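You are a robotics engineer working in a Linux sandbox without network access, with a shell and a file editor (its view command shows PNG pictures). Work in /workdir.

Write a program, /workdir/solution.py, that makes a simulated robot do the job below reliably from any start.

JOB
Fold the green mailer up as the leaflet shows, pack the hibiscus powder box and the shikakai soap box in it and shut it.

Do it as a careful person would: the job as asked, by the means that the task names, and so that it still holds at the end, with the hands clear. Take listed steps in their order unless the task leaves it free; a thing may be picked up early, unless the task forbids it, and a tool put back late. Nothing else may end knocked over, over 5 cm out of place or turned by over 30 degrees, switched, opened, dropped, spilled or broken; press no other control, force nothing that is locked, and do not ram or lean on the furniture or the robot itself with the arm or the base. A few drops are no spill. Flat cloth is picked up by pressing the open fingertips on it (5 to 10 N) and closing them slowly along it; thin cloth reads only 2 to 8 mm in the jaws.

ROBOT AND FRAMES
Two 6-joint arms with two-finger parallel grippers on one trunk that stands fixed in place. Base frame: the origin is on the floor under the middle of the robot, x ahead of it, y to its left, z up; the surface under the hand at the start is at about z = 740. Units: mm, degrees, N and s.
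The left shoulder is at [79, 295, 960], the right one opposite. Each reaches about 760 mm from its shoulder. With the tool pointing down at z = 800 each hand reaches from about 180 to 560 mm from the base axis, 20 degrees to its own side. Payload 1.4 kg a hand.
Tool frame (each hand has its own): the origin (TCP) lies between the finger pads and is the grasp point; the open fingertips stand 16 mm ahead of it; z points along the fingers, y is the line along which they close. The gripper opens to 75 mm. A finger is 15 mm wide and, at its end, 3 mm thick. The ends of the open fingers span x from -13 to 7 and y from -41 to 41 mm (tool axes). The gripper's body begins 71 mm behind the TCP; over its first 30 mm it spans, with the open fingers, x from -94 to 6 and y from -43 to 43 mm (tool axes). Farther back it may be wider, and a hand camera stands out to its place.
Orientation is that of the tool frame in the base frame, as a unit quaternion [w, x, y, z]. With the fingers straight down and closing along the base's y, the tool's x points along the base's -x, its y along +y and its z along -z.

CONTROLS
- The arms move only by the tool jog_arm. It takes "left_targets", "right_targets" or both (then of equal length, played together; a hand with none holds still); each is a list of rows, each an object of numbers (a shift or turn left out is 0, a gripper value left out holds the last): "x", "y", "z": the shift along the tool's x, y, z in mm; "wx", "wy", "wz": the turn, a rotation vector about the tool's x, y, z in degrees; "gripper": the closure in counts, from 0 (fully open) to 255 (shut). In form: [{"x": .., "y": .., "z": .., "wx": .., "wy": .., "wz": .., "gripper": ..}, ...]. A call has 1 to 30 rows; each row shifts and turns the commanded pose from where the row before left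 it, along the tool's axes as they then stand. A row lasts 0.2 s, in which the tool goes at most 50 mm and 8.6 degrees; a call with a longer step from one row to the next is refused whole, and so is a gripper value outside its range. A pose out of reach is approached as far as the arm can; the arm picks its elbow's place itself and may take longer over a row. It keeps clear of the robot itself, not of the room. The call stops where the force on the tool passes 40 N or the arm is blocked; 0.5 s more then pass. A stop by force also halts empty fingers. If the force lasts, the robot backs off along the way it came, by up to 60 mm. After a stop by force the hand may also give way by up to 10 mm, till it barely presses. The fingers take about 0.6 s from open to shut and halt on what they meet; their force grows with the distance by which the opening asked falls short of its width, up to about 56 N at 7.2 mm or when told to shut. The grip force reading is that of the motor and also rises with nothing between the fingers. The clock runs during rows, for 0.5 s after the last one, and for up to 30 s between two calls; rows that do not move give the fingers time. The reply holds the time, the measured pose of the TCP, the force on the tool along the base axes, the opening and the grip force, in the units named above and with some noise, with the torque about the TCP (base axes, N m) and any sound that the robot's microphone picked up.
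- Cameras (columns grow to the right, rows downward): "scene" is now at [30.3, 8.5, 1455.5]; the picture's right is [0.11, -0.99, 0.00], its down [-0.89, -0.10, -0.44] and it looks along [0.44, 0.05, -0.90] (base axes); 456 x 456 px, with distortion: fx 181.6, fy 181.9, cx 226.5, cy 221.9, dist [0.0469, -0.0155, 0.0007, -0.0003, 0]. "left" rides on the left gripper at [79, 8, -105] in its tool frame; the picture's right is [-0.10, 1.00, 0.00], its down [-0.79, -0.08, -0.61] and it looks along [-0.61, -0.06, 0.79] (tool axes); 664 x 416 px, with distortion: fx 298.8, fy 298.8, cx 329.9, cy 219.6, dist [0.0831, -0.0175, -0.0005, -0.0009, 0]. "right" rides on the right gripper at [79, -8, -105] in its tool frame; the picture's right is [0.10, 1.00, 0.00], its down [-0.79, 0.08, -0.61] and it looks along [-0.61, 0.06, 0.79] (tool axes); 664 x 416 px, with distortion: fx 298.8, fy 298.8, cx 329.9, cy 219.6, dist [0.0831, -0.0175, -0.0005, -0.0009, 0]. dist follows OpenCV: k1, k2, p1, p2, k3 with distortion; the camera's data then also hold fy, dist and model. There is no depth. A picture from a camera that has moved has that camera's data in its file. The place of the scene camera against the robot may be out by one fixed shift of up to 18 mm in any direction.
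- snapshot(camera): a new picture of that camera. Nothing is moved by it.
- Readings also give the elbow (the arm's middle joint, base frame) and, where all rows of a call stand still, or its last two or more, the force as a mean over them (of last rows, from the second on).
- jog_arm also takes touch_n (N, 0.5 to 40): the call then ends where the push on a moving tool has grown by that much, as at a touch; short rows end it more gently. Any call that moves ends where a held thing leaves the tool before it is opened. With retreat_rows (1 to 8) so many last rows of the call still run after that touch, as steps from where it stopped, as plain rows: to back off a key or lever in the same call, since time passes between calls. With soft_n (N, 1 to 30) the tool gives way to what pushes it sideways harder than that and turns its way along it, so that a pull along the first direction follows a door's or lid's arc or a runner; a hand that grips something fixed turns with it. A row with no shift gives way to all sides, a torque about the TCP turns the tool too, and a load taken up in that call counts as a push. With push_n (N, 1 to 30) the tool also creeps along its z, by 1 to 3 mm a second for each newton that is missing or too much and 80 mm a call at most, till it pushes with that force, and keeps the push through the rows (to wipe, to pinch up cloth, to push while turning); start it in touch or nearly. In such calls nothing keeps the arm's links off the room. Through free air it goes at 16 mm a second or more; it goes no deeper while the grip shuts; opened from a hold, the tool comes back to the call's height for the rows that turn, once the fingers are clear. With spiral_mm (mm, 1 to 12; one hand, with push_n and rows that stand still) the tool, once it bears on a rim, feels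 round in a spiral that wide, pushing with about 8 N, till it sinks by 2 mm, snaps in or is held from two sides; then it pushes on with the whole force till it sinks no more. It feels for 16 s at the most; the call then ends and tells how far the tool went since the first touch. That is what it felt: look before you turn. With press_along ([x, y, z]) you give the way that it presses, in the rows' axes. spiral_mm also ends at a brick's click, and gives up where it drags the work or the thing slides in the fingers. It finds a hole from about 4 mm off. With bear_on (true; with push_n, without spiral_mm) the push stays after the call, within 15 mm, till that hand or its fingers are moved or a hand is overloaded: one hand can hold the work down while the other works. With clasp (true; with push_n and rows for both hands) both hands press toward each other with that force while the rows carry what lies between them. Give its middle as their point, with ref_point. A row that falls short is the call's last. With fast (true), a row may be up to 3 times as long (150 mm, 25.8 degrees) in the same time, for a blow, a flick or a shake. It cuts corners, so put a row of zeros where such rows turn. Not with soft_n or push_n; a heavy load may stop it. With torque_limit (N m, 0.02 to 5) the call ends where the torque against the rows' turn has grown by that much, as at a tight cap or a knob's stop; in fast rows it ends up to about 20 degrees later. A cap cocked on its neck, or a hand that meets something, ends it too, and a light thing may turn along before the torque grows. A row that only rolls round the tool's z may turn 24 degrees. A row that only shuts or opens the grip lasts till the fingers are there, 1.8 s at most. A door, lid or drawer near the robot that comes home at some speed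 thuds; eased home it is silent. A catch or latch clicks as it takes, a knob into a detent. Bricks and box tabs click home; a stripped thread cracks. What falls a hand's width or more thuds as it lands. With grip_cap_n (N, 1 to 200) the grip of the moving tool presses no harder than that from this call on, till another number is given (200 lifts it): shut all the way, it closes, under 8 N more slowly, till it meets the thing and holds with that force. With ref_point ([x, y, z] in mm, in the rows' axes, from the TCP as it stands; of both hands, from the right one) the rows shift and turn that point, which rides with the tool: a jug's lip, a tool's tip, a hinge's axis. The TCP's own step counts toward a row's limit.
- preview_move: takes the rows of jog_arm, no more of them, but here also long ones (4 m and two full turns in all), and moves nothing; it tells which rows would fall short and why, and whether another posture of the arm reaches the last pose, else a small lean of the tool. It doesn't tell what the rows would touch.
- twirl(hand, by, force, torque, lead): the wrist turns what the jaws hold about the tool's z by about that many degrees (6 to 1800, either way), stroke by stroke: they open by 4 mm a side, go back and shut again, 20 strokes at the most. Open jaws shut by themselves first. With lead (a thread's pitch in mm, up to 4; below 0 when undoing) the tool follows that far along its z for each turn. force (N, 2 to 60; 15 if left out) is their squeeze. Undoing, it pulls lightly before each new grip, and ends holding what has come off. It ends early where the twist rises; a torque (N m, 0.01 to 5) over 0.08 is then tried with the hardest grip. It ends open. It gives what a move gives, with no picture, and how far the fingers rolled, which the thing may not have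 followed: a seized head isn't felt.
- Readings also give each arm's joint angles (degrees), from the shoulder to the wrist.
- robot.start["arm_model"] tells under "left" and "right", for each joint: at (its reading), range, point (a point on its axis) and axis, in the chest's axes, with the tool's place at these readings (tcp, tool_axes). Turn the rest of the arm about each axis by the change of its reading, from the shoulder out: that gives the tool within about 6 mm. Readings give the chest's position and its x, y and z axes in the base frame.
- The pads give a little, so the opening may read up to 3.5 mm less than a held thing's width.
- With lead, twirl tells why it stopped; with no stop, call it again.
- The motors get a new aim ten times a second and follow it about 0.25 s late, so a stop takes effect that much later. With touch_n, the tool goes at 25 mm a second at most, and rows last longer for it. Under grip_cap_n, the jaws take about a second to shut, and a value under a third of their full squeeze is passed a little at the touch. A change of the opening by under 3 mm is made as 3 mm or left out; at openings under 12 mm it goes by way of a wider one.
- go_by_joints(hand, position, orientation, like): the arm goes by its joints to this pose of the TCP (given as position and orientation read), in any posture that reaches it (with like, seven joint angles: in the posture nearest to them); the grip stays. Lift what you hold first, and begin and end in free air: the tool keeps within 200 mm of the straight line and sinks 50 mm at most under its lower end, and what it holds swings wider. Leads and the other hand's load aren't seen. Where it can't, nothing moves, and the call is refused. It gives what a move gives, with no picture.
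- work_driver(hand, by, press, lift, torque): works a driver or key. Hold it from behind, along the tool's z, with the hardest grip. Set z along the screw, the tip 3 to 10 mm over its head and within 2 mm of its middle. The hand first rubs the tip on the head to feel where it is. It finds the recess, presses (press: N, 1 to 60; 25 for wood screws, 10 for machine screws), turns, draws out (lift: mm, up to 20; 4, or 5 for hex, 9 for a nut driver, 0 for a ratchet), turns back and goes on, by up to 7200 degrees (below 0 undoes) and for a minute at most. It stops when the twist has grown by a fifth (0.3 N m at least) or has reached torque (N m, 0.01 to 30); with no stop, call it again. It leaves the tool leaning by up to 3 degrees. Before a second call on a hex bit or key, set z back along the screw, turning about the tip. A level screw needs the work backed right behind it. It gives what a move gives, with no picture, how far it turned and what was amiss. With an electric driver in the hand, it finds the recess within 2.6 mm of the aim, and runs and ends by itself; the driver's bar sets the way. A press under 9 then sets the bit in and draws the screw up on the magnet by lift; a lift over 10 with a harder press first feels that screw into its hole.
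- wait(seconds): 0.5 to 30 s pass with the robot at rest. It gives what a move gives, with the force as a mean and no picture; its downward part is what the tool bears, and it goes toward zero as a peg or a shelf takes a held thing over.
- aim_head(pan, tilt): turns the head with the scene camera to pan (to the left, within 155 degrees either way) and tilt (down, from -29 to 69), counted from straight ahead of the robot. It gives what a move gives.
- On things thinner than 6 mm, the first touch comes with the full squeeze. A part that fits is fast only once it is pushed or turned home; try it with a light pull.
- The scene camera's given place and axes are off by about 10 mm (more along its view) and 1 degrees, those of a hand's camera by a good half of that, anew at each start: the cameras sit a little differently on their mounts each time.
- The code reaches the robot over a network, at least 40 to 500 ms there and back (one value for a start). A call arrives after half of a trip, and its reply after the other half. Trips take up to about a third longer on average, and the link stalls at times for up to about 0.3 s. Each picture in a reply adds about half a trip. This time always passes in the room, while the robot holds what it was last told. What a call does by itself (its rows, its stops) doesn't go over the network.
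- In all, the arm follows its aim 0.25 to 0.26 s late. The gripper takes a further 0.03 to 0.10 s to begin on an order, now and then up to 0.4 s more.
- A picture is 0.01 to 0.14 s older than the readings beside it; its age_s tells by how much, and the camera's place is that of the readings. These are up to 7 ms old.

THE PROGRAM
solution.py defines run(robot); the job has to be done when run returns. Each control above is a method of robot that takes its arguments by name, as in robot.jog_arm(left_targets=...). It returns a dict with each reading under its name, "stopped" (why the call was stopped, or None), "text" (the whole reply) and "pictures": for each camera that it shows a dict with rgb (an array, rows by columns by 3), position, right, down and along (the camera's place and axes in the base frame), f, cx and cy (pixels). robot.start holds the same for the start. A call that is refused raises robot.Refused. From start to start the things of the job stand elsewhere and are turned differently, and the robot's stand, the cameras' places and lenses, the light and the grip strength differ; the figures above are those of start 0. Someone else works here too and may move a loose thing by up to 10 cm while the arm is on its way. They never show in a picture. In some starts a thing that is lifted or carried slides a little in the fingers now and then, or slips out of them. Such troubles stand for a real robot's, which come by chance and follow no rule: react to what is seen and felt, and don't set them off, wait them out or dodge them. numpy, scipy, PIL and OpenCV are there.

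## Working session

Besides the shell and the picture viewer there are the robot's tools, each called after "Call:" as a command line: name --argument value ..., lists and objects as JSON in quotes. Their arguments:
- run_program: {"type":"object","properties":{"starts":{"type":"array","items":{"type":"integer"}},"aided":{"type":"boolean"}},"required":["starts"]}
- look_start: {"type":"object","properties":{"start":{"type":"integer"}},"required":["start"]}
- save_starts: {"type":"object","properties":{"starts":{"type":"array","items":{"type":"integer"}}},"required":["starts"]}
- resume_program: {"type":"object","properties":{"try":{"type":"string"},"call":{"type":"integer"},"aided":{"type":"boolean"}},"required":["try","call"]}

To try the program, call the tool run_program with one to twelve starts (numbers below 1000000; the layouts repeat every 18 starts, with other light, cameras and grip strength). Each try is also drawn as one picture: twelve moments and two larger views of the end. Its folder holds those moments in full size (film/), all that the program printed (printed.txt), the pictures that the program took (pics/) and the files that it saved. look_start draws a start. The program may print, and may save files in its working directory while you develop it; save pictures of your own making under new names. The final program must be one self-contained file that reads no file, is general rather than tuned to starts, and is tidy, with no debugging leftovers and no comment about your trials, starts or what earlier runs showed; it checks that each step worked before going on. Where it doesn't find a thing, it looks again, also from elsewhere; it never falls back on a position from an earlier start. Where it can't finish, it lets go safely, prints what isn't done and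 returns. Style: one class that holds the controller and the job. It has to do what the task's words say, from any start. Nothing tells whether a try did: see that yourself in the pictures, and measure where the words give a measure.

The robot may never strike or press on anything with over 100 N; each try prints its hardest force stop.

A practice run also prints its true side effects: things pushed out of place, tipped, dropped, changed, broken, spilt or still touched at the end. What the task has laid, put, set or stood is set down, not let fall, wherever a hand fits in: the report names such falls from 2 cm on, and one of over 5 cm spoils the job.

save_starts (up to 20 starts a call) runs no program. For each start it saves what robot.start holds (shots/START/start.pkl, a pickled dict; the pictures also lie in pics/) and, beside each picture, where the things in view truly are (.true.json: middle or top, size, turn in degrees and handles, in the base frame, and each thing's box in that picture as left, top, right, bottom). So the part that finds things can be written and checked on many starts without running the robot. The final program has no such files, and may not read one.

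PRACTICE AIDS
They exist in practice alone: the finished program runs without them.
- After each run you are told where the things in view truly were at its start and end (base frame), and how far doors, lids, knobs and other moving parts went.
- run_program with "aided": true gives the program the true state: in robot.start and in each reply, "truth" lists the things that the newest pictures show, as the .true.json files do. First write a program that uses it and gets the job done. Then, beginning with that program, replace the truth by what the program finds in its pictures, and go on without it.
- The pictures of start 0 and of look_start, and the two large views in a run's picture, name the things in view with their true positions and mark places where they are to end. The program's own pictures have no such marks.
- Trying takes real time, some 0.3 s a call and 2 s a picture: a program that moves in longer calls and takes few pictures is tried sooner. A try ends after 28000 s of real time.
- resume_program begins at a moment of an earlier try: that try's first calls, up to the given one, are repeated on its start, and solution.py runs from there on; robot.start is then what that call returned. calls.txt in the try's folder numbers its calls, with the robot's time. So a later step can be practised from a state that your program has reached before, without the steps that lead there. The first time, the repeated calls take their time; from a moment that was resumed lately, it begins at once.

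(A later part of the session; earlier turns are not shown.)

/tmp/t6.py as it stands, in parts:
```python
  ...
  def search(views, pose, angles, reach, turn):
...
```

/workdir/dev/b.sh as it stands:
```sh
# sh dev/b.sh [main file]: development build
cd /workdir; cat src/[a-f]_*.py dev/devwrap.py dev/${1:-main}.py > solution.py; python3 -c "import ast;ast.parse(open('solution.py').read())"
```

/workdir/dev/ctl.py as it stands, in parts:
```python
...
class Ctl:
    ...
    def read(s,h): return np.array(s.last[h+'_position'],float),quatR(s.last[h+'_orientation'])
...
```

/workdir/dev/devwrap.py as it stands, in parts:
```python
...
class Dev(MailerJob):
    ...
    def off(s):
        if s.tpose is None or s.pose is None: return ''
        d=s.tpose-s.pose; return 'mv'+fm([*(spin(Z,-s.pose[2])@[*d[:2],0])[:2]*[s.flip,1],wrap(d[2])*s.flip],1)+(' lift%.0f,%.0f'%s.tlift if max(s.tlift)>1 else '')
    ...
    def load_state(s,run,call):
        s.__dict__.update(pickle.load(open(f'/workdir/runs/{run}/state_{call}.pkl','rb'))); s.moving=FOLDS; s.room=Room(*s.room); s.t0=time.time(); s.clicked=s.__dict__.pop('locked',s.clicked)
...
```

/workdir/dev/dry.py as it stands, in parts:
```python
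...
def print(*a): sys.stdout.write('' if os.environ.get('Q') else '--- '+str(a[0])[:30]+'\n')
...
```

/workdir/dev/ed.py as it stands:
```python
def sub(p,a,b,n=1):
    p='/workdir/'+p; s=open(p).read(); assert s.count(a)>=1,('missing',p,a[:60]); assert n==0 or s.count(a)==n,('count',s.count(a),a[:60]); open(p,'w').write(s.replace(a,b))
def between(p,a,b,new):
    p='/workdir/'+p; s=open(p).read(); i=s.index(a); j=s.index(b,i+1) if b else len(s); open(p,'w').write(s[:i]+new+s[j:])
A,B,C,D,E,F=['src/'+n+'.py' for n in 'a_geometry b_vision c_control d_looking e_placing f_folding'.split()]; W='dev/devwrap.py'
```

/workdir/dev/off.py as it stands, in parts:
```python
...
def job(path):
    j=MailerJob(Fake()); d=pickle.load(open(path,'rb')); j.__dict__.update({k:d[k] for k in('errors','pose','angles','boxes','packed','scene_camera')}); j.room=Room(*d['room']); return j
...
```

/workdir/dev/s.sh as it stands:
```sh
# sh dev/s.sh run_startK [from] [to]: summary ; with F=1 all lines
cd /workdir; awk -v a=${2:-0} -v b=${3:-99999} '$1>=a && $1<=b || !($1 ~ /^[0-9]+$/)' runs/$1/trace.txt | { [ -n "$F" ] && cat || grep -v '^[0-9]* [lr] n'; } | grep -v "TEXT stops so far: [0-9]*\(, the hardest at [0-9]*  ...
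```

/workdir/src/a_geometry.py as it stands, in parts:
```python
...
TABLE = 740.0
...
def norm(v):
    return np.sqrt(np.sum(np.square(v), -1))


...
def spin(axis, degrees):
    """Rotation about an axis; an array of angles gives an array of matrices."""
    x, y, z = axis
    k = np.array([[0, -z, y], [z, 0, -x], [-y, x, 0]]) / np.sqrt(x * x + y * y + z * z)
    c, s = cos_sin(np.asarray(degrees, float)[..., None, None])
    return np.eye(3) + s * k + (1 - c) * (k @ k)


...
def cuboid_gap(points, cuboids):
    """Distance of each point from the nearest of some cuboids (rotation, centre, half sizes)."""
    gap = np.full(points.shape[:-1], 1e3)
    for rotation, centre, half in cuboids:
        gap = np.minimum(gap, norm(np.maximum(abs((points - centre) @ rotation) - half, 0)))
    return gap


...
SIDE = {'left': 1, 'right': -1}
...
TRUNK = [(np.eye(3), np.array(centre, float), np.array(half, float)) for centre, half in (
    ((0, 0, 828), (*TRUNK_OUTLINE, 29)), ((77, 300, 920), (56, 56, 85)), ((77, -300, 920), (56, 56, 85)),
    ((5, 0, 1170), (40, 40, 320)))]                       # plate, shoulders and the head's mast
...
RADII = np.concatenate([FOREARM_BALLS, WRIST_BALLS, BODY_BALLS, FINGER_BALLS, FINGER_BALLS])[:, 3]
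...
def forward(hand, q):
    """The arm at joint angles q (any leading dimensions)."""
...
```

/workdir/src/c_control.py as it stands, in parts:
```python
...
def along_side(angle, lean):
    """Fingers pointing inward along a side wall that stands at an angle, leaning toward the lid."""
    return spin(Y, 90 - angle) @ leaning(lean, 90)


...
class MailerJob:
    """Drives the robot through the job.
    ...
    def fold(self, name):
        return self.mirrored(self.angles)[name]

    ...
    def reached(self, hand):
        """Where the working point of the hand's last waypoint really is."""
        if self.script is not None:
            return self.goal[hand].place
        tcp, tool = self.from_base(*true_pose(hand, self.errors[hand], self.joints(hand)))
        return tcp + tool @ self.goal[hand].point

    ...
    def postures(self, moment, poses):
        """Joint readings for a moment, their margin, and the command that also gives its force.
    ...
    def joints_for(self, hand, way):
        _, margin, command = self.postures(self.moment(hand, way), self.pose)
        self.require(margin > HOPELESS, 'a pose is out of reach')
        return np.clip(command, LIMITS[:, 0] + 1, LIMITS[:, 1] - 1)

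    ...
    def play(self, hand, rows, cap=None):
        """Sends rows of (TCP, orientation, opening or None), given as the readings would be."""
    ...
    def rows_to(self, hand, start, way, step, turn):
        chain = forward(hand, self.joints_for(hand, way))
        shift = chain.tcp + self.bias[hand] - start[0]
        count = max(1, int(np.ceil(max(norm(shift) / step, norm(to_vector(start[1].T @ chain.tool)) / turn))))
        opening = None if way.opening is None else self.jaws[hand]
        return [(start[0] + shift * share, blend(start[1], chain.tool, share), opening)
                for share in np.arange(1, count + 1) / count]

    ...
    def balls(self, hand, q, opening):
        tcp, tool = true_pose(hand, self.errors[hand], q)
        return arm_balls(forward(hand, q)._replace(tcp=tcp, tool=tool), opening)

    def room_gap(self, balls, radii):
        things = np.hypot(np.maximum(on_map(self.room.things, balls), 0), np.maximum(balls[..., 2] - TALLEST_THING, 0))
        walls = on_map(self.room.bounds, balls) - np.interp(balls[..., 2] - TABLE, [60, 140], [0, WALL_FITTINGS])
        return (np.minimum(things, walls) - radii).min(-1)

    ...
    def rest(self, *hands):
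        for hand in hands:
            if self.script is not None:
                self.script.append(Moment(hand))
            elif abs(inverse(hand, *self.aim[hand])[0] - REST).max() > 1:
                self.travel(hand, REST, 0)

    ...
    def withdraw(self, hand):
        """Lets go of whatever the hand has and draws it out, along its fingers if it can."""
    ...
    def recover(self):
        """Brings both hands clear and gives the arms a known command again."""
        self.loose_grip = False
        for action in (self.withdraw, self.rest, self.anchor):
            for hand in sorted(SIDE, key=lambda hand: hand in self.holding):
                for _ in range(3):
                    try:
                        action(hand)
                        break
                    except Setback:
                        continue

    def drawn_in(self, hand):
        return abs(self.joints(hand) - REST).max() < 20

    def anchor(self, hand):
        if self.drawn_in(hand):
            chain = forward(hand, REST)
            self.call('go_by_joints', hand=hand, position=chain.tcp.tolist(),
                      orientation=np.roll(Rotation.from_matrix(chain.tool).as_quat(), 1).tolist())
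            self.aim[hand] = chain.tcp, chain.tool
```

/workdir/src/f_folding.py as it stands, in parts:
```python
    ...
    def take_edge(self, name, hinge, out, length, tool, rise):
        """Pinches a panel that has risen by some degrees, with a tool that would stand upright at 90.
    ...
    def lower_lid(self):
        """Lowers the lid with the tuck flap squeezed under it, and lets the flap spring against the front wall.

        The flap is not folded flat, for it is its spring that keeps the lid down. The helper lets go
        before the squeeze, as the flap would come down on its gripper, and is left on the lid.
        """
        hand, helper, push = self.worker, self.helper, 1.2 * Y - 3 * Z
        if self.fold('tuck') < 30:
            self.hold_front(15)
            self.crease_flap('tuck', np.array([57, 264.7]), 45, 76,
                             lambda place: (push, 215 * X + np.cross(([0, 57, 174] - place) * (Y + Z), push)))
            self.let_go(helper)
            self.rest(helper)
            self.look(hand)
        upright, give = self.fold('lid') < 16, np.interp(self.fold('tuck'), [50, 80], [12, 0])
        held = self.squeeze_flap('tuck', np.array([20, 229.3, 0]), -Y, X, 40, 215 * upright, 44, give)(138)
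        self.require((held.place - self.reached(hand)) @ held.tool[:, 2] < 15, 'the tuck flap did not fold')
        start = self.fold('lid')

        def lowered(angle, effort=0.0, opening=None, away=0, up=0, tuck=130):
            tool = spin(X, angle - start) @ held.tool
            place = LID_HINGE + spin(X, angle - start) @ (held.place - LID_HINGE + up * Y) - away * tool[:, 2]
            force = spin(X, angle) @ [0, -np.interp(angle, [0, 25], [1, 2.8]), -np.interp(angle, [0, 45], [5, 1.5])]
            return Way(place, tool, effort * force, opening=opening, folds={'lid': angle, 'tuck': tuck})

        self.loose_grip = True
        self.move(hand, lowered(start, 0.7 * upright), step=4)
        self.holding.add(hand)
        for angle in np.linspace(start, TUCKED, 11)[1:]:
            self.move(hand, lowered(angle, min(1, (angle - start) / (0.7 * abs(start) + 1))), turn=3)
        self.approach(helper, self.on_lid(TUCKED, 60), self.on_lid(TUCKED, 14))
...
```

```bash
cd /workdir; F=1 sh dev/s.sh 103_start251 726 802 | cut -c1-150
```

```text
726 LOOK 0.72 5s 469,-18,292 mv4.3,-2.9,0.2 f=89 b=89 tuck=45 [R] wR=93 oL=89 tL=82 iL=98 beL=90 feL=90 wL=93
726 > squeeze_flap tuck
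727 l n22 g20,53,255 e2,-3,-1 F-3,3,2 op41.6/0 mv4.3,-2.9,0.2   
729 l n1 g20,52,226 e2,-4,-0 F-5,5,2 op41.6/0 mv4.3,-2.9,0.2   
730 l n1 g20,52,226 e1,-1,3 F2,-2,-0 op41.6/0 mv4.3,-2.9,0.2   
731 l n1 g20,52,226 e0,0,1 F1,-3,-2 op41.6/0 mv4.3,-2.9,0.2   
732 l n1 g20,52,226 e-0,0,0 F1,0,-1 op41.6/0 mv4.3,-2.9,0.2   
733 l n18 g20,38,180 e5,-5,-6 F-1,2,6 op67.5/1 mv5.0,-4.8,-0.8 b=91 lid=15 tuck=71  
734 l n7 g20,41,154 e4,-13,-10 F-5,1,3 op47.5/1 mv4.1,-5.2,-0.8 lid=6 tuck=126  
735 l n4 g20,46,146 e4,-11,-7 F1,-0,2 op33.3/1 mv4.1,-5.2,-0.8 lid=3 tuck=139  
736 l n2 g20,46,146 e4,-12,-8 F-2,-0,3 op33.1/1 mv4.1,-5.2,-0.8   
737 l n2 g20,36,145 e3,-10,-13 F-4,4,2 op33.3/1 mv4.1,-5.2,-0.8 lid=8 tuck=144  
738 l n3 g20,27,142 e3,-6,-13 F-5,3,3 op33.3/1 mv4.1,-5.2,-0.8 lid=11  
739 l n3 g20,19,138 e3,-3,-13 F-1,2,3 op33.3/2 mv4.1,-5.2,-0.8 lid=16 tuck=147  
740 l n3 g20,10,133 e3,-2,-12 F-1,3,4 op33.4/2 mv4.1,-5.2,-0.8 lid=22  
741 l n3 g20,3,127 e3,-2,-13 F-2,2,2 op33.4/2 mv4.1,-5.2,-0.8 lid=30  
742 l n3 g20,-4,120 e4,-3,-11 F0,1,6 op33.3/2 mv4.7,-9.2,0.2 lid=36  
743 l n3 g20,-10,113 e4,-1,-10 F1,-0,3 op33.3/1 mv4.7,-9.2,0.2 lid=42  
744 l n3 g20,-15,105 e5,-0,-10 F1,1,2 op33.4/2 mv4.7,-9.2,0.2 lid=49  
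745 l n3 g20,-19,96 e4,1,-9 F-1,1,1 op33.4/3 mv4.7,-9.2,0.2 lid=57  
746 l n3 g20,-23,87 e4,3,-7 F1,-0,4 op33.3/2 mv4.3,-8.3,0.2 lid=63  
747 r n17 g-45,13,150 e2,-3,2 F0,-3,-0 op0.0/44 mv4.3,-8.3,0.2   
748 r n2 g-45,-6,108 e2,-2,-5 F-2,5,0 op0.0/45 mv4.3,-8.3,0.2   
749 r n1 g-45,-6,108 e0,-1,-1 F0,-1,-1 op0.0/45 mv4.3,-8.3,0.2   
750 r n1 g-45,-6,108 e0,-0,0 F0,-0,-0 op0.0/45 mv4.3,-8.3,0.2   
751 r n8 g-45,-12,95 e-1,5,3 F-1,6,1 op0.0/44 mv4.3,-8.3,0.2   
752 l n22 g55,-46,137 e-0,-1,-13 F-1,-0,-4 op41.0/3 mv35.2,-44.3,0.2 lift9,8 lid=37 tuck=154  
753 r n13 g-45,-18,64 e-3,-2,4 F-0,-0,7 op0.0/45 mv36.7,-71.8,5.2 lift2,1 lid=34 tuck=165  
754 r n9 g-48,-20,66 e-2,-1,2 F-0,1,12 op0.0/45 mv36.7,-71.8,5.2   
757 r n34 g-54,-22,71 e1,-1,-0 F0,1,-1 op0.0/44 mv36.1,-73.1,7.2   
758 r n2 g-54,-23,130 e1,-0,2 F-0,-1,-1 op0.0/44 mv36.1,-73.1,7.2   
759 l n13 fly 560,91,935 e7 mv91.3,-44.2,13.2 lid=30 tuck=100  
761 r n6 fly 515,-73,878 e5 mv91.3,-44.2,13.2   
762 LOOK 0.86 6s 395,49,279 mv0.8,-1.3,0.0 f=91 b=90 lid=30 tuck=96/100 [R] wR=92 oL=89 tL=82 iL=98 beL=90 feL=90 wL=93
763 COURSE 395,49,279 -> 440,80,292 cost 4 togo 23
763 > carry
763 > drag
763 PREP lid is not shu 395,49,279 1 right leeway 7 17s
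763 SAVE prepared t1843 real1437
764 l n13 fly 234,284,1034 e3 mv-0.8,-1.3,-0.0   
764 > squeeze_flap tuck
765 r n10 g20,-40,198 e-1,-1,-3 F1,-2,-1 op55.0/0 mv-0.8,-1.3,-0.0   
767 r n1 g20,-25,173 e-2,-2,2 F0,-1,1 op55.0/0 mv-0.8,-1.3,-0.0   
768 r n1 g20,-25,173 e-1,0,1 F0,0,2 op55.0/0 mv-0.8,-1.3,-0.0   
769 r n1 g20,-25,173 e0,0,0 F0,-1,1 op55.0/0 mv-0.8,-1.3,-0.0   
770 r n8 g20,-15,156 e-1,-1,-0 F-0,0,3 op55.0/0 mv-0.8,-1.3,-0.0   
771 r n9 g20,-3,133 e-1,-4,-1 F1,-2,0 op38.4/0 mv-1.6,-0.2,-0.0 lid=34 tuck=123  
772 r n4 g20,3,128 e-2,-3,1 F0,-1,0 op32.6/0 mv-1.8,4.9,1.0 lid=36 tuck=129  
773 r n1 g20,3,128 e-2,-3,1 F1,-2,1 op32.6/1 mv-1.8,4.9,1.0   
774 r n1 g20,-1,125 e-2,-2,-3 F-1,0,1 op32.6/0 mv-1.7,5.9,1.0 lid=41  
775 r n1 g20,-4,121 e-2,-3,-5 F-1,1,0 op32.6/1 mv-1.7,5.9,1.0 lid=46  
776 r n1 g20,-8,117 e-0,-4,-6 F-1,-0,3 op32.6/1 mv-0.7,5.8,1.0 lid=49  
777 r n1 g20,-11,113 e-1,-6,-7 F-1,1,2 op32.6/1 mv-0.7,5.8,1.0 lid=54  
778 r n1 g20,-14,108 e-0,-6,-10 F-0,0,2 op32.6/2 mv-0.7,5.8,1.0 lid=58  
779 r n1 g20,-16,104 e0,-8,-12 F-0,-1,4 op32.6/2 mv0.3,5.6,1.0 lid=63 tuck=127  
780 r n2 g20,-19,99 e0,-7,-13 F-1,2,4 op32.8/2 mv0.3,5.6,1.0 lid=66  
781 r n2 g20,-21,95 e1,-6,-13 F-1,1,2 op32.8/2 mv0.3,5.6,1.0 lid=70  
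782 r n2 g20,-22,90 e1,-5,-10 F1,0,4 op32.5/0 mv0.3,5.6,1.0 f=90  
783 r n2 g20,-24,85 e1,-3,-4 F0,-1,6 op32.5/0 mv-0.5,6.7,1.0   
784 l n13 g-45,13,150 e-3,-1,2 F-0,-0,0 op0.0/44 mv-0.5,6.7,1.0   
785 l n2 g-45,-6,108 e-1,-0,4 F0,-1,2 op0.0/43 mv-0.5,6.7,1.0   
786 l n1 g-45,-6,108 e-1,-1,-1 F-1,-1,2 op0.0/43 mv-0.5,6.7,1.0   
787 l n1 g-45,-6,108 e-1,-1,-1 F-2,-0,0 op0.0/43 mv-0.5,6.7,1.0   
788 l n1 g-45,-6,108 e-0,-0,-1 F0,-1,-0 op0.0/44 mv-0.5,6.7,1.0   
789 l n8 g-45,-12,95 e-3,-1,-0 F-0,0,4 op0.0/43 mv-0.5,6.7,1.0 tuck=129  
790 r n23 g55,-34,122 e2,-2,-6 F-0,-1,-1 op41.3/0 mv-0.4,7.7,2.0 tuck=103  
791 l n13 g-45,-18,64 e3,7,15 F-6,-5,18 op0.0/44 mv5.2,10.9,2.0 b=89 lid=83 tuck=97  
792 l n8 g-42,-11,77 e-2,-1,2 F-3,-2,16 op0.0/43 mv5.2,10.9,2.0   
795 l n44 g-44,-12,92 e1,3,-2 F-0,-0,0 op0.0/43 mv5.4,11.9,2.0 lid=76 tuck=101  
796 l n2 g-43,-9,151 e-2,-1,-4 F1,-1,-2 op0.0/44 mv5.2,10.9,2.0 lid=51  
797 l n5 fly 499,102,925 e6 mv5.2,10.9,2.0   
799 r n12 fly 538,-76,929 e3 mv5.2,10.9,2.0   
800 LOOK 0.75 4s 410,44,281 mv-2.1,-2.8,-0.1 f=91 b=91 lid=52 tuck=103/100 [R] wR=93 [L] wL=93
801 PREP lid is not shu 410,44,281 1 right leeway 6 1s
801 SAVE prepared t1951 real1498
802 l n17 fly 234,285,1035 e2 mv-2.1,-2.8,-0.1   
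802 > squeeze_flap tuck
```

```bash
cd /workdir; cat > /tmp/z8.py <<'EOF'
import glob,re,sys
import numpy as np
for f in sorted(sum((glob.glob(f'/workdir/runs/{r}_start*/trace.txt') for r in sys.argv[1:]),[])):
    L=open(f).read().splitlines()
    idx=[i for i,l in enumerate(L) if 'squeeze_flap tuck' in l]
    if not idx: continue
    i=idx[0]; tuck=None; lid=0; out=[]; hand=L[i+1].split()[1]
    for l in L[i+1:]:
        if 'LOOK' in l: break
        m=re.search(r'tuck=(\d+)',l); tuck=int(m[1]) if m else tuck
        m=re.search(r'lid=(-?\d+)',l); lid=int(m[1]) if m else lid
        m=re.search(r' ([lr]) n\d+ g(\S+) e(\S+) F\S+ op([\d.]+)/\d+ mv(\S+)',l)
        if m and m[1]==hand:
            out.append((np.array(eval(m[2])),np.array(eval(m[3])),float(m[4]),tuck,lid,np.array(eval(m[5]))))
    k=[j for j,o in enumerate(out) if o[2]<35]
    if not k: print(f[14:26],'?'); continue
    s=f[14:26]+' '+hand+' mv%3.0f'%out[0][5][1]
    for j in (k[0],k[0]+2,k[0]+4,k[0]+7,k[-1]):
        if j>=len(out): continue
        g,e,op,t,lid,mv=out[j]; a=np.radians(lid); up=np.array([0,-np.sin(a),np.cos(a)])
        s+=' | lid%3d t%d deep%3.0f'%(lid,t,-(e@up))
    if k[-1]+1<len(out): s+=' || t%d lid%d dmv%.0f'%(out[k[-1]+1][3],out[k[-1]+1][4],np.linalg.norm((out[k[-1]+1][5]-out[k[-1]][5])[:2]))
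    print(s)
EOF
python3 /tmp/z8.py 096 097 103; grep -n "tuck" src/a_geometry.py
```

```text
096_start101 l mv  2 | lid  4 t128 deep -5 | lid  6 t138 deep  3 | lid 16 t140 deep  2 | lid 35 t142 deep -1 | lid 63 t142 deep -2 || t105 lid63 dmv2
096_start113 l mv  3 | lid  8 t137 deep  2 | lid 12 t143 deep  8 | lid 18 t145 deep  9 | lid 36 t145 deep  5 | lid 64 t145 deep  4 || t105 lid64 dmv1
096_start115 r mv -9 | lid  4 t131 deep -3 | lid  9 t137 deep  2 | lid 16 t140 deep  3 | lid 36 t140 deep  0 | lid 63 t140 deep  0 || t105 lid63 dmv3
096_start33/ l mv -5 | lid  4 t130 deep -6 | lid  9 t138 deep  2 | lid 17 t139 deep  2 | lid 36 t141 deep -1 | lid 64 t141 deep -0 || t105 lid64 dmv1
096_start34/ l mv 10 | lid  5 t131 deep -2 | lid 11 t136 deep  0 | lid 17 t140 deep  1 | lid 37 t140 deep -0 | lid 65 t140 deep  0 || t104 lid65 dmv2
096_start35/ l mv  2 | lid 14 t115 deep -9 | lid 20 t115 deep -9 | lid 35 t115 deep -6 | lid 52 t115 deep -5 | lid 71 t113 deep -2 || t102 lid71 dmv5
096_start54/ l mv  0 | lid  4 t131 deep -4 | lid  9 t137 deep  1 | lid 17 t139 deep  1 | lid 36 t141 deep  1 | lid 64 t141 deep  2 || t105 lid64 dmv2
096_start56/ l mv -5 | lid  6 t134 deep -0 | lid 10 t140 deep  6 | lid 17 t143 deep  7 | lid 36 t143 deep  3 | lid 64 t143 deep  3 || t105 lid64 dmv1
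096_start64/ r mv-14 | lid  8 t133 deep -1 | lid 13 t139 deep  5 | lid 20 t140 deep  6 | lid 38 t140 deep  3 | lid 66 t140 deep  2 || t105 lid66 dmv2
096_start75/ l mv 11 | lid  8 t131 deep -3 | lid 13 t137 deep  3 | lid 19 t139 deep  5 | lid 38 t141 deep  0 | lid 65 t141 deep -1 || t105 lid65 dmv2
096_start98/ l mv -7 | lid  4 t138 deep  3 | lid  8 t147 deep 12 | lid 18 t147 deep 11 | lid 37 t147 deep  6 | lid 64 t149 deep  4 || t106 lid62 dmv1
097_start116 l mv -2 | lid  3 t137 deep  1 | lid  8 t140 deep  6 | lid 16 t143 deep  6 | lid 36 t143 deep  1 | lid 66 t141 deep -3 || t105 lid66 dmv1
097_start117 r mv  9 | lid  6 t130 deep -5 | lid 12 t136 deep  0 | lid 20 t138 deep  1 | lid 39 t138 deep -2 | lid 65 t138 deep -1 || t105 lid65 dmv2
097_start118 r mv-17 | lid  5 t134 deep -2 | lid  8 t142 deep  6 | lid 16 t144 deep  6 | lid 36 t144 deep  2 | lid 65 t144 deep  1 || t105 lid65 dmv1
097_start119 l mv  5 | lid 18 t122 deep -2 | lid 26 t126 deep  2 | lid 39 t126 deep  5 | lid 52 t122 deep  3 | lid 71 t120 deep  3 || t102 lid71 dmv4
097_start121 l mv -5 | lid  4 t128 deep -6 | lid  4 t128 deep -6
097_start122 l mv  6 | lid 10 t136 deep  4 | lid 14 t141 deep 10 | lid 20 t144 deep 10 | lid 37 t144 deep  6 | lid 64 t144 deep  4 || t105 lid64 dmv1
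097_start123 l mv  0 | lid  6 t133 deep -3 | lid 10 t139 deep  3 | lid 18 t142 deep  4 | lid 37 t142 deep  1 | lid 66 t142 deep  0 || t105 lid66 dmv1
097_start125 l mv -1 | lid  9 t138 deep  4 | lid 12 t143 deep 10 | lid 19 t145 deep  9 | lid 37 t145 deep  4 | lid 64 t145 deep  3 || t105 lid64 dmv0
097_start30/ l mv  7 | lid  4 t138 deep  4 | lid  8 t146 deep 11 | lid 17 t148 deep 10 | lid 36 t148 deep  6 | lid 64 t148 deep  4 || t105 lid64 dmv1
097_start35/ l mv -3 | lid  4 t133 deep -2 | lid 10 t140 deep  4 | lid 18 t142 deep  4 | lid 38 t142 deep  1 | lid 66 t142 deep  2 || t105 lid66 dmv1
103_start120 l mv  9 | lid  8 t135 deep  1 | lid 12 t142 deep  9 | lid 17 t146 deep 10 | lid 36 t146 deep  7 | lid 64 t146 deep  5 || t105 lid64 dmv0
103_start124 l mv 10 | lid  9 t133 deep  1 | lid 12 t141 deep  9 | lid 19 t142 deep 10 | lid 37 t144 deep  6 | lid 65 t144 deep  3 || t105 lid65 dmv2
103_start216 l mv  5 | lid  6 t134 deep -0 | lid 10 t139 deep  4 | lid 18 t141 deep  4 | lid 38 t141 deep  1 | lid 65 t141 deep  2 || t105 lid65 dmv1
103_start248 r mv  8 | lid  6 t135 deep  2 | lid 10 t140 deep  6 | lid 19 t142 deep  6 | lid 37 t142 deep  3 | lid 65 t142 deep  0 || t105 lid65 dmv2
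103_start249 l mv -5 | lid  6 t130 deep -5 | lid 11 t136 deep  0 | lid 18 t138 deep  2 | lid 37 t138 deep -1 | lid 64 t138 deep -1 || t105 lid64 dmv4
103_start251 l mv -3 | lid  3 t139 deep  6 | lid  8 t144 deep 11 | lid 16 t147 deep 12 | lid 36 t147 deep  7 | lid 63 t147 deep  6 || t154 lid37 dmv47
103_start256 r mv -5 | lid  5 t135 deep -0 | lid 10 t140 deep  3 | lid 18 t141 deep  3 | lid 38 t141 deep  0 | lid 66 t141 deep -2 || t105 lid66 dmv2
103_start262 r mv-16 | lid  3 t133 deep -3 | lid  8 t141 deep  5 | lid 16 t143 deep  5 | lid 35 t143 deep  1 | lid 63 t143 deep -1 || t105 lid63 dmv3
103_start269 l mv -4 | lid  6 t128 deep -6 | lid 12 t134 deep -1 | lid 20 t136 deep -0 | lid 39 t136 deep -3 | lid 66 t136 deep -1 || t105 lid66 dmv4
103_start271 r mv -8 | lid  4 t131 deep -3 | lid  9 t139 deep  3 | lid 16 t140 deep  4 | lid 36 t140 deep  2 | lid 64 t140 deep  4 || t105 lid64 dmv3
103_start277 r mv-11 | lid  5 t130 deep -4 | lid 10 t137 deep  2 | lid 18 t139 deep  3 | lid 37 t139 deep -0 | lid 64 t139 deep -1 || t105 lid64 dmv5
103_start278 l mv -4 | lid  7 t136 deep  2 | lid 12 t142 deep  8 | lid 18 t143 deep  9 | lid 36 t145 deep  4 | lid 64 t145 deep  2 || t105 lid64 dmv0
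271:        'tuck': ('lid', (0, 229.3), (1, 0), whole(
```

```bash
cd /workdir; F=1 sh dev/s.sh 103_start262 462 490 | cut -c1-170; echo ...; F=1 sh dev/s.sh 103_start262 520 548 | cut -c1-170; echo; F=1 sh dev/s.sh 103_start277 766 796 | cut -c1-170
```

```text
462 l n7 g167,0,3 e-0,-1,-0 F4,-4,18 op59.3/12 mv5.8,-12.4,-0.8 iR=13 wR=-3  
463 l n3 g167,0,3 e-2,-2,-0 F5,-2,16 op58.5/10 mv5.8,-12.4,-0.8 iR=23  
464 l n3 g167,0,3 e-3,-2,-1 F5,-3,18 op58.1/8 mv5.8,-12.4,-0.8 iR=31 wR=0  
466 l n2 g167,0,3 e3,-2,3 F3,-2,19 op73.7/0 mv5.8,-12.4,-0.8 iR=12  
467 l n5 g161,0,48 e3,0,-4 F-0,1,-1 op74.9/0 mv5.8,-12.4,-0.8 wR=2  
468 l n15 fly 342,-103,931 e3 mv5.8,-12.4,-0.8   
470 l n7 fly 392,84,960 e4 mv5.8,-12.4,-0.8   
471 LOOK 0.91 11s 422,-140,-82 mv5.6,-13.0,-0.9 f=89 b=88 oR=88 tR=82/77 iR=98/102 beR=90 feR=90 iL=11 beL=88 feL=92 wL=0/2
471 > crease_side
471 > take_edge innerR
472 l n12 g232,-5,51 e-1,-0,1 F1,-1,1 op30.0/0 mv5.6,-13.0,-0.9   
473 l n2 g232,-5,7 e-1,-1,-0 F-0,0,2 op30.0/0 mv5.6,-13.0,-0.9   
474 l n1 g232,-5,7 e1,1,1 F0,-1,-0 op30.0/0 mv5.6,-13.0,-0.9   
475 l n1 g232,-5,7 e0,0,0 F-0,-0,2 op30.0/0 mv5.6,-13.0,-0.9   
476 TEXT stopped in row 8 (left hand): the force on the tool passed its limit at 40 N (the readings are from after the stop); the commanded pose is now the measured one
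476 SETBACK stopped in row 8 (left hand): the force on the tool passed its limit at 40 N (the readings are from after the stop); the commanded pose is now the measured on
476 l n9 g199,-5,1 e29,-0,1 F1,1,0 op30.0/0 mv8.7,-13.5,0.1 lift3,1   stopped in row 8 (left hand): the force on the tool passed its limit at 40 N (the readings are from 
476 > recover
477 l n13 fly 350,128,783 e2 mv5.7,-14.0,0.1   
478 r n13 fly 364,-218,838 e6 mv4.7,-14.1,0.1   
479 l n13 fly 235,281,1031 e6 mv4.7,-14.1,0.1   
480 r n15 fly 237,-281,1032 e5 mv4.7,-14.1,0.1   
483 l n9 fly 343,-7,913 e1 mv4.7,-14.1,0.1   
485 r n2 fly 301,-327,1018 e3 mv4.7,-14.1,0.1   
486 LOOK 0.92 4s 423,-139,-82 mv3.9,-15.7,0.2 f=89 b=88 oR=90 tR=82/77 iR=98/102 beR=90 feR=90 iL=11 beL=88 feL=91 wL=0/2
487 COURSE 423,-139,-82 -> 380,-120,-98 cost 12 togo 38
487 > carry
488 l n10 fly 240,282,1036 e5 mv-3.9,-15.7,-0.2   
489 r n15 g28,-59,110 e-0,0,2 F2,-2,0 op31.9/0 mv-3.9,-15.7,-0.2   
...
520 l n1 g232,-5,7 e-0,2,1 F1,1,0 op30.0/0 mv2.0,-13.6,-0.6   
521 l n1 g232,-5,7 e-1,0,-0 F1,1,-1 op30.0/0 mv2.0,-13.6,-0.6   
522 l n8 g199,-5,1 e1,-4,1 F0,0,1 op30.0/0 mv2.0,-13.6,-0.6   
523 l n4 g199,-5,17 e0,-4,-5 F-1,1,-3 op30.0/0 mv2.0,-13.6,-0.6 oR=3 iR=14  
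524 l n6 g199,-5,18 e-2,-3,1 F-1,-0,0 op2.3/50 mv2.0,-13.6,-0.6 tR=4 iR=19  
525 l n23 g93,-5,109 e-4,-3,-5 F6,-5,-2 op2.3/50 mv2.1,-12.6,0.4 oR=87 iR=14  
527 l n9 g174,-5,74 e-1,-3,-3 F-3,1,-1 op2.3/50 mv2.1,-12.6,0.4 oR=40 tR=-2 iR=8  
528 l n7 g202,-5,101 e0,-4,-6 F0,1,-1 op30.0/0 mv2.1,-12.6,0.4 iR=11  
529 l n10 fly 290,-81,1032 e4 mv2.1,-12.6,0.4   
531 l n11 fly 402,83,983 e4 mv2.1,-12.6,0.4   
532 LOOK 0.90 10s 385,-122,-97 mv1.7,-14.9,0.5 f=88 b=89 oR=87/90 tR=82/77 iR=98/102 beR=90 feR=90 oL=39 iL=10 beL=87 feL=89/92 wL=0/2
532 > roll_side
533 l n18 g216,3,100 e1,2,2 F0,1,1 op20.1/0 mv1.7,-14.9,0.5   
534 l n2 g191,3,60 e1,-2,0 F-0,-1,1 op20.1/0 mv1.7,-14.9,0.5   
535 l n1 g191,3,60 e0,0,1 F1,-1,1 op20.1/0 mv1.7,-14.9,-0.5   
536 l n1 g191,3,60 e0,1,-0 F1,-2,1 op20.1/0 mv1.7,-14.9,-0.5   
537 l n1 g191,3,60 e-0,1,0 F0,0,-0 op20.1/0 mv1.7,-14.9,-0.5   
538 l n21 g48,3,63 e-2,-1,-4 F-3,4,1 op74.9/0 mv1.7,-14.9,-0.5 oR=90 tR=68 iR=36 beR=90  
539 l n15 g65,3,27 e-1,0,4 F1,-1,4 op30.0/1 mv1.7,-14.9,0.5 tR=99 iR=49  
539 > seat_side
540 l n8 g91,3,26 e-5,1,6 F4,-2,4 op16.0/46 mv1.7,-14.9,0.5 tR=79 iR=88  
541 l n5 g91,3,34 e-5,1,-3 F0,0,-1 op20.9/1 mv1.7,-14.9,0.5 feR=89 oR=89 tR=81 iR=82  
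542 l n8 g91,3,26 e-4,1,5 F4,-2,4 op14.4/41 mv1.7,-14.9,0.5 oR=90 tR=75 iR=94  
543 l n5 g91,3,34 e-5,1,-3 F1,-1,-2 op19.8/1 mv1.7,-14.9,0.5 oR=89 tR=78 iR=86  
544 l n8 g91,3,26 e-3,2,5 F3,-1,3 op13.3/38 mv1.7,-14.9,0.5 oR=90 tR=72 iR=99  
545 l n5 g91,3,34 e-3,2,-4 F3,-2,0 op18.6/2 mv1.7,-14.9,0.5 tR=75 iR=91  
545 SETBACK the side wall is not in the jaws
545 > recover
546 l n13 fly 367,-20,832 e4 mv1.7,-14.9,0.5 lift2,2 oR=52 tR=53 iR=55 beR=88  
547 r n13 fly 303,-187,840 e3 mv1.7,-14.9,0.5   
548 l n12 fly 237,284,1036 e2 mv1.7,-14.9,0.5   

766 l n4 g163,0,3 e4,-3,-0 F3,-3,23 op58.9/12 mv2.8,-12.9,0.3   
767 l n7 g168,0,3 e-2,-2,0 F3,-1,21 op58.7/10 mv2.8,-12.9,0.3 wR=-2 iR=14  
768 l n3 g168,0,3 e-3,-2,1 F4,-2,20 op58.2/9 mv2.8,-12.9,0.3 lid=-1 iR=23  
769 l n3 g168,0,3 e-4,-3,1 F5,-4,19 op58.2/7 mv2.8,-12.9,0.3 iR=31  
771 l n2 g168,0,3 e3,-2,4 F1,-1,20 op74.1/0 mv1.8,-13.0,0.3 iR=13  
772 l n5 g162,0,48 e5,0,-6 F0,-0,-2 op75.0/0 mv1.8,-13.0,0.3   
773 l n13 fly 366,31,932 e3 mv1.8,-13.0,0.3   
775 l n5 fly 313,-82,972 e4 mv1.8,-13.0,0.3   
776 LOOK 0.93 8s 437,-119,-81 mv1.8,-13.1,0.4 f=91 b=87 oR=89 tR=82/79 iR=98/100 beR=90 feR=90 iL=11 beL=87 feL=96
776 > crease_side
776 > take_edge innerR
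777 l n15 g232,-5,51 e0,0,1 F-0,0,1 op29.9/0 mv1.8,-13.1,0.4   
778 l n2 g232,-5,7 e-0,-1,1 F-0,-1,3 op29.9/0 mv1.8,-13.1,0.4   
779 l n1 g232,-5,7 e0,2,1 F-0,0,2 op29.9/0 mv1.8,-13.1,0.4   
780 l n1 g232,-5,7 e-0,0,-1 F-1,0,3 op29.9/0 mv1.8,-13.1,0.4   
781 l n1 g232,-5,7 e1,1,-1 F-0,1,1 op29.9/0 mv1.8,-13.1,0.4   
782 TEXT stopped in row 9 (left hand): the force on the tool passed its limit at 40 N (the readings are from after the stop); the commanded pose is now the measured one
782 SETBACK stopped in row 9 (left hand): the force on the tool passed its limit at 40 N (the readings are from after the stop); the commanded pose is now the measured on
782 l n9 g200,-5,1 e19,2,2 F0,-0,2 op29.9/0 mv5.0,-13.6,0.4 lift3,1   stopped in row 9 (left hand): the force on the tool passed its limit at 40 N (the readings are from 
782 > recover
783 l n13 fly 362,136,787 e2 mv2.8,-12.9,0.4   
784 r n13 fly 382,-208,832 e6 mv1.8,-13.1,0.4   
785 l n18 fly 236,284,1032 e3 mv1.8,-13.1,0.4   
786 r n14 fly 238,-284,1033 e3 mv1.8,-13.1,0.4   
789 l n10 fly 387,-70,989 e2 mv1.8,-13.1,0.4   
791 r n3 fly 328,-356,999 e2 mv1.8,-13.1,0.4   
792 LOOK 0.92 10s 435,-119,-81 mv2.1,-11.1,0.2 f=91 b=87 oR=90 tR=82/79 iR=98/100 beR=90 feR=90 iL=10/13 beL=87 feL=97
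793 COURSE 435,-119,-81 -> 380,-160,-105 cost 0 togo 31
793 > carry
794 l n11 fly 238,283,1037 e3 mv-2.1,-11.1,-0.2   
795 r n16 g28,-54,110 e-0,-1,1 F1,-3,0 op32.0/0 mv-2.1,-11.1,-0.2   
```

```bash
cd /workdir; ls runs/103_start262/state* | tr '\n' ' '; sed -n 474,478p runs/103_start262/calls.txt | cut -c1-300; cat > /tmp/z9.py <<'EOF'
exec(open('/workdir/dev/off.py').read())
import re
for run,call,pose in (('103_start262',476,(422,-140,-82)),('103_start277',782,(437,-119,-81)),('103_start262',522,(385,-122,-97))):
    st=max((int(re.search(r'state_(\d+)',f)[1]),f) for f in glob.glob(f'/workdir/runs/{run}/state_*.pkl') if int(re.search(r'state_(\d+)',f)[1])<call)[1]
    j=job(st); j.pose=np.array(pose,float); j.flip=-1; j.worker='left'; j.script=[]
    j.take_edge('innerR',(163.1,-5),X,62.2,along_side(90,30),11)
    print(run,j.boxes)
    for m in j.script[:5]:
        q,mar,cmd=j.postures(m,j.pose); b=j.balls('left',q,30); low=(b[:,2]-RADII-TABLE)
        print(m.place,q,cmd,'low',low[:24].argmin(),low[:24].min().round(),'room',j.room_gap(b,RADII).round(), 'trunk',(cuboid_gap(b,TRUNK)-RADII).min().round())
EOF
python3 /tmp/z9.py; sed -n 1,140p src/a_geometry.py
```

```text
runs/103_start262/state_109.pkl runs/103_start262/state_125.pkl runs/103_start262/state_151.pkl runs/103_start262/state_167.pkl runs/103_start262/state_206.pkl runs/103_start262/state_221.pkl runs/103_start262/state_254.pkl runs/103_start262/state_292.pkl runs/103_start262/state_330.pkl runs/103_start262/state_346.pkl runs/103_start262/state_40.pkl runs/103_start262/state_425.pkl runs/103_start262/state_441.pkl runs/103_start262/state_503.pkl runs/103_start262/state_556.pkl runs/103_start262/state_598.pkl runs/103_start262/state_612.pkl runs/103_start262/state_641.pkl runs/103_start262/state_642.pkl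 runs/103_start262/state_671.pkl runs/103_start262/state_687.pkl runs/103_start262/state_69.pkl runs/103_start262/state_732.pkl runs/103_start262/state_733.pkl runs/103_start262/state_777.pkl runs/103_start262/state_791.pkl 474 1228.4 s jog_arm
475 1229.4 s jog_arm
476 1231.6 s jog_arm
477 1235.2 s jog_arm
478 1238.8 s jog_arm
103_start262 {'shikakai soap box': array([495.5, 149.7,  80.9]), 'hibiscus powder box': array([555. , 299.5, 159.4])}
[-232.2   -5.    51.4] [ 13.2  40.5 151.  -70.4  56.9  62.3] [ 13.2  40.5 151.  -70.4  56.9  62.3] low 15 61.0 room 96.0 trunk 57.0
[-232.2   -5.     7.3] [ 13.3  54.1 147.1 -80.2  57.   62.3] [ 13.3  54.1 147.1 -80.2  57.   62.3] low 15 17.0 room 105.0 trunk 45.0
[-232.2   -5.     1.4] [ 13.3  55.9 146.4 -81.3  57.   62.3] [ 13.3  56.2 146.6 -79.9  57.6  61.9] low 15 11.0 room 107.0 trunk 45.0
[-200.5   -5.     1.4] [ 19.3  55.9 143.5 -79.9  62.4  65.3] [ 19.5  56.  143.5 -79.3  62.3  65.2] low 15 11.0 room 127.0 trunk 49.0
[-200.4   -5.    17.2] [ 19.3  51.3 145.2 -77.1  62.4  65.3] [ 19.3  51.3 145.2 -77.1  62.4  65.3] low 15 27.0 room 123.0 trunk 51.0
103_start277 {'shikakai soap box': array([596.8, 192.4,  43.1]), 'hibiscus powder box': array([ 619. , -124.6,   40.7])}
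[-232.2   -5.    51.4] [  9.6  39.5 150.3 -69.   55.4  62.8] [  9.6  39.5 150.3 -69.   55.4  62.8] low 15 61.0 room 53.0 trunk 67.0
[-232.2   -5.     7.3] [  9.7  53.  146.8 -79.   55.5  62.8] [  9.7  53.  146.8 -79.   55.5  62.8] low 15 17.0 room 56.0 trunk 52.0
[-232.2   -5.     1.4] [  9.7  54.7 146.1 -80.1  55.5  62.9] [  9.7  55.1 146.3 -78.7  56.1  62.5] low 15 11.0 room 55.0 trunk 51.0
[-200.5   -5.     1.4] [ 15.8  55.  143.6 -79.6  61.   66.1] [ 16.   55.2 143.6 -78.9  60.8  66. ] low 15 11.0 room 80.0 trunk 55.0
[-200.4   -5.    17.2] [ 15.8  50.4 145.2 -76.7  61.   66.1] [ 15.8  50.4 145.2 -76.7  61.   66.1] low 15 27.0 room 76.0 trunk 57.0
103_start262 {'shikakai soap box': array([490.9, 148.9,  79.7]), 'hibiscus powder box': array([555. , 299.5, 159.4])}
[-232.2   -5.    51.4] [  4.8  40.2 135.6 -43.3  36.8  45.6] [  4.8  40.2 135.6 -43.3  36.8  45.6] low 15 61.0 room 71.0 trunk 96.0
[-232.2   -5.     7.3] [  4.9  51.  133.  -51.5  36.9  45.6] [  4.9  51.  133.  -51.5  36.9  45.6] low 15 17.0 room 76.0 trunk 96.0
[-232.2   -5.     1.4] [  4.9  52.5 132.5 -52.5  36.9  45.6] [  4.9  52.9 132.6 -51.7  37.8  45.2] low 15 11.0 room 76.0 trunk 97.0
[-200.5   -5.     1.4] [ 10.5  53.4 132.7 -57.6  41.4  50.8] [ 10.7  53.7 132.8 -57.   41.4  50.7] low 15 11.0 room 96.0 trunk 93.0
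[-200.4   -5.    17.2] [ 10.5  49.5 134.  -55.   41.4  50.8] [ 10.5  49.5 134.  -55.   41.4  50.8] low 15 27.0 room 96.0 trunk 93.0
"""Fold the green mailer as its leaflet shows, pack the two boxes in it and shut it.

Units are mm, degrees, N and s. The mailer's frame has its origin on the table under the middle
of the base panel, y toward the lid and z up. A pose of the mailer is (x, y, yaw) in the base frame.
"""
import re
from collections import namedtuple
from functools import partial
from itertools import islice, product

import cv2
import numpy as np
from scipy.ndimage import distance_transform_edt, grey_erosion, map_coordinates, uniform_filter
from scipy.optimize import least_squares
from scipy.sparse.csgraph import dijkstra
from scipy.spatial.distance import cdist
from scipy.spatial.transform import Rotation

X, Y, Z = np.eye(3)
TABLE = 740.0


# ---------------------------------------------------------------------------------- geometry

def unit(v):
    v = np.asarray(v, float)
    return v / (np.linalg.norm(v, axis=-1, keepdims=True) + 1e-12)


def norm(v):
    return np.sqrt(np.sum(np.square(v), -1))


def cos_sin(degrees):
    return np.cos(np.radians(degrees)), np.sin(np.radians(degrees))


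def wrap(degrees):
    return (degrees + 180) % 360 - 180


def spin(axis, degrees):
    """Rotation about an axis; an array of angles gives an array of matrices."""
    x, y, z = axis
    k = np.array([[0, -z, y], [z, 0, -x], [-y, x, 0]]) / np.sqrt(x * x + y * y + z * z)
    c, s = cos_sin(np.asarray(degrees, float)[..., None, None])
    return np.eye(3) + s * k + (1 - c) * (k @ k)


def turned(rotation, v):
    """Rotations applied to vectors, both with any leading dimensions."""
    return (rotation @ np.asarray(v, float)[..., None])[..., 0]


def from_vector(degrees):
    return Rotation.from_rotvec(np.radians(degrees)).as_matrix()


def to_vector(rotation):
    return np.degrees(Rotation.from_matrix(rotation).as_rotvec())


def nearest_rotation(matrix):
    u, _, v = np.linalg.svd(matrix)
    return u @ v


def pointing(z, x):
    """Tool orientation with the fingers along z and the tool's x as near to x as can be."""
    z = unit(z)
    x = unit(x - z * (x @ z))
    return np.array([x, np.cross(z, x), z]).T


def on_table(pose):
    """Rotation and origin of a frame that lies on the table at (x, y, yaw)."""
    pose = np.asarray(pose, float)
    return spin(Z, pose[..., 2]), pose * [1, 1, 0] + TABLE * Z


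def placed(points, poses):
    """Points of the mailer's frame in the base frame, for one pose or for each of several."""
    yaw, centre = on_table(poses)
    return points @ np.swapaxes(yaw, -1, -2) + centre[..., None, :]


def cuboid_gap(points, cuboids):
    """Distance of each point from the nearest of some cuboids (rotation, centre, half sizes)."""
    gap = np.full(points.shape[:-1], 1e3)
    for rotation, centre, half in cuboids:
        gap = np.minimum(gap, norm(np.maximum(abs((points - centre) @ rotation) - half, 0)))
    return gap


# ------------------------------------------------------------------------------------- arms

SIDE = {'left': 1, 'right': -1}
OTHER = {'left': 'right', 'right': 'left'}
ARM_BASE = {hand: np.array([60, 300.0 * side, 960]) for hand, side in SIDE.items()}
LIMITS = np.array([[-148, 173], [-88, 118], [2, 175], [-88, 88], [2, 178], [-118, 118]], float)
STIFFNESS = np.array([80, 80, 80, 10, 10, 10.0])          # of the joints, N m per radian
UPPER_ARM, FOREARM, WRIST_DROP = 264.0, np.array([245, 0, 60.0]), 74.0
FLANGE_TO_TCP = np.array([-44, 0, -166.3])
DOWN = np.diag([-1.0, 1, -1])
TIP = np.array([0, 0, 16.0])                              # between the fingertips, tool frame
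FULL_OPENING = 75.0
TRUNK_OUTLINE = np.array([166, 425.0])                    # half sizes of the plate that bears the arms
PEDESTAL = 92.0                                           # radius of the column under that plate
TRUNK = [(np.eye(3), np.array(centre, float), np.array(half, float)) for centre, half in (
    ((0, 0, 828), (*TRUNK_OUTLINE, 29)), ((77, 300, 920), (56, 56, 85)), ((77, -300, 920), (56, 56, 85)),
    ((5, 0, 1170), (40, 40, 320)))]                       # plate, shoulders and the head's mast

# The arm as balls (x, y, z, radius): on the forearm, on the wrist, on the gripper, on a finger.
FOREARM_BALLS = np.array([(0, 0, 0, 52)] + [(x, 0, 58, 40) for x in (0, 48, 96, 144, 192)], float)
WRIST_BALLS = np.array([(0, -14, 74, 42), (0, 14, 74, 42), (48, 0, 5, 35), (72, 0, 5, 35)], float)
BODY_BALLS = np.array([(x, y, -83, 22) for x in (-76, -44, -12) for y in (-24, 24)]
                      + [(-44, 0, z, 34) for z in (-112, -140, -168)]
                      + [(83, -10, -113, 22), (83, 10, -113, 22), (15, 0, -118, 14),
                         (42, 0, -118, 14), (-84, 0, -101, 21)], float)
FINGER_BALLS = np.array([(0, 2, 11, 5), (0, 3, 1, 6), (-11, 3, 1, 6), (-2, 4, -12, 8),
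                         (-20, 4, -12, 8), (-4, 6, -27, 10), (-32, 6, -27, 10), (-7, 9, -44, 13),
                         (-28, 9, -44, 13), (-48, 9, -44, 13), (-9, 13, -58, 14),
                         (-38, 13, -58, 14), (-68, 13, -58, 14)], float)
RADII = np.concatenate([FOREARM_BALLS, WRIST_BALLS, BODY_BALLS, FINGER_BALLS, FINGER_BALLS])[:, 3]
ARM_BALLS = len(FOREARM_BALLS) + len(WRIST_BALLS)
BULKY_BALLS = ARM_BALLS + len(BODY_BALLS)

Chain = namedtuple('Chain', 'tcp tool pivots axes forearm wrist')


def forward(hand, q):
    """The arm at joint angles q (any leading dimensions)."""
    side, q = SIDE[hand], np.asarray(q, float)
    yawed = spin(Z, -side * q[..., 0])
    upper = yawed @ spin(Y, q[..., 1])
    forearm = upper @ spin(Y, q[..., 2] - 90)
    wrist = forearm @ spin(Y, q[..., 3] - 90)
    rolled = wrist @ spin(X, side * (q[..., 4] - 90))
    flange = rolled @ spin(Z, side * q[..., 5])
    shoulder = ARM_BASE[hand] + 20 * yawed[..., 0]
```

```bash
cd /workdir; cat > /tmp/e6.py <<'EOF'
exec(open('/workdir/dev/ed.py').read())
sub(F,'''        start = self.fold('lid')

        def lowered(''','''        start = self.fold('lid')
        outward = spin(X, start) @ Z
        excess = np.clip((held.place - self.reached(hand)) @ outward + 4, 0, 12)
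        held = held._replace(place=held.place + upright * excess * outward)

        def lowered(''')
sub(F,'''        The flap is not folded flat, for it is its spring that keeps the lid down. The helper lets go
        before the squeeze, as the flap would come down on its gripper, and is left on the lid.
''','''        The flap is not folded flat, for it is its spring that keeps the lid down, and the finger stays
        short of its edge, which would catch on the pad like a barb. The helper lets go before the
        squeeze, as the flap would come down on its gripper, and is left on the lid.
''')
between(C,"        for action in (self.withdraw, self.rest, self.anchor):","    def drawn_in",'''        for attempt, hand in product(range(5), sorted(SIDE, key=lambda hand: hand in self.holding)):
            with suppress(Setback):
                if attempt < 3:
                    self.withdraw(hand)
                self.rest(hand)
        for hand in SIDE:
            with suppress(Setback):
                self.anchor(hand)

''')
sub(A,"from functools import partial\n","from contextlib import suppress\nfrom functools import partial\n")
EOF
python3 /tmp/e6.py; cp dev/main.py /tmp/main_plain.py; cat > dev/main.py <<'EOF'
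def run(robot):
    s=Dev(robot); s.load_state('103_start262',441); s.pose=np.array([422,-140,-82.]); s.flip=-1; s.worker='left'; s.script=[]; s.goal={}
    ways=[]; s.note=lambda h,w: ways.append(w)
    s.take_edge('innerR',(163.1,-5),X,62.2,along_side(90,30),11); s.script=None; s.jaws['left']=30
    c=forward('left',s.joints_for('left',ways[1])); s.bias['left']=np.zeros(3); s.aim['left']=c.tcp,c.tool
    rows=s.rows_to('left',s.aim['left'],ways[2],6,8); rows+=s.rows_to('left',rows[-1],ways[3],3,8)
    s.goal['left']=ways[3]
    for row in rows:
        try: MailerJob.play(s,'left',[row])
        except Setback as e: print(e); break
        r=s.reading; print(s.reached('left'),r['left_wrist_force'],r['left_torque'],r['left_joint angles'],r['left_elbow'])
    for c in('scene','left','right'): robot.snapshot(camera=c)
EOF
sh dev/b.sh
```

```text
(no output)
```

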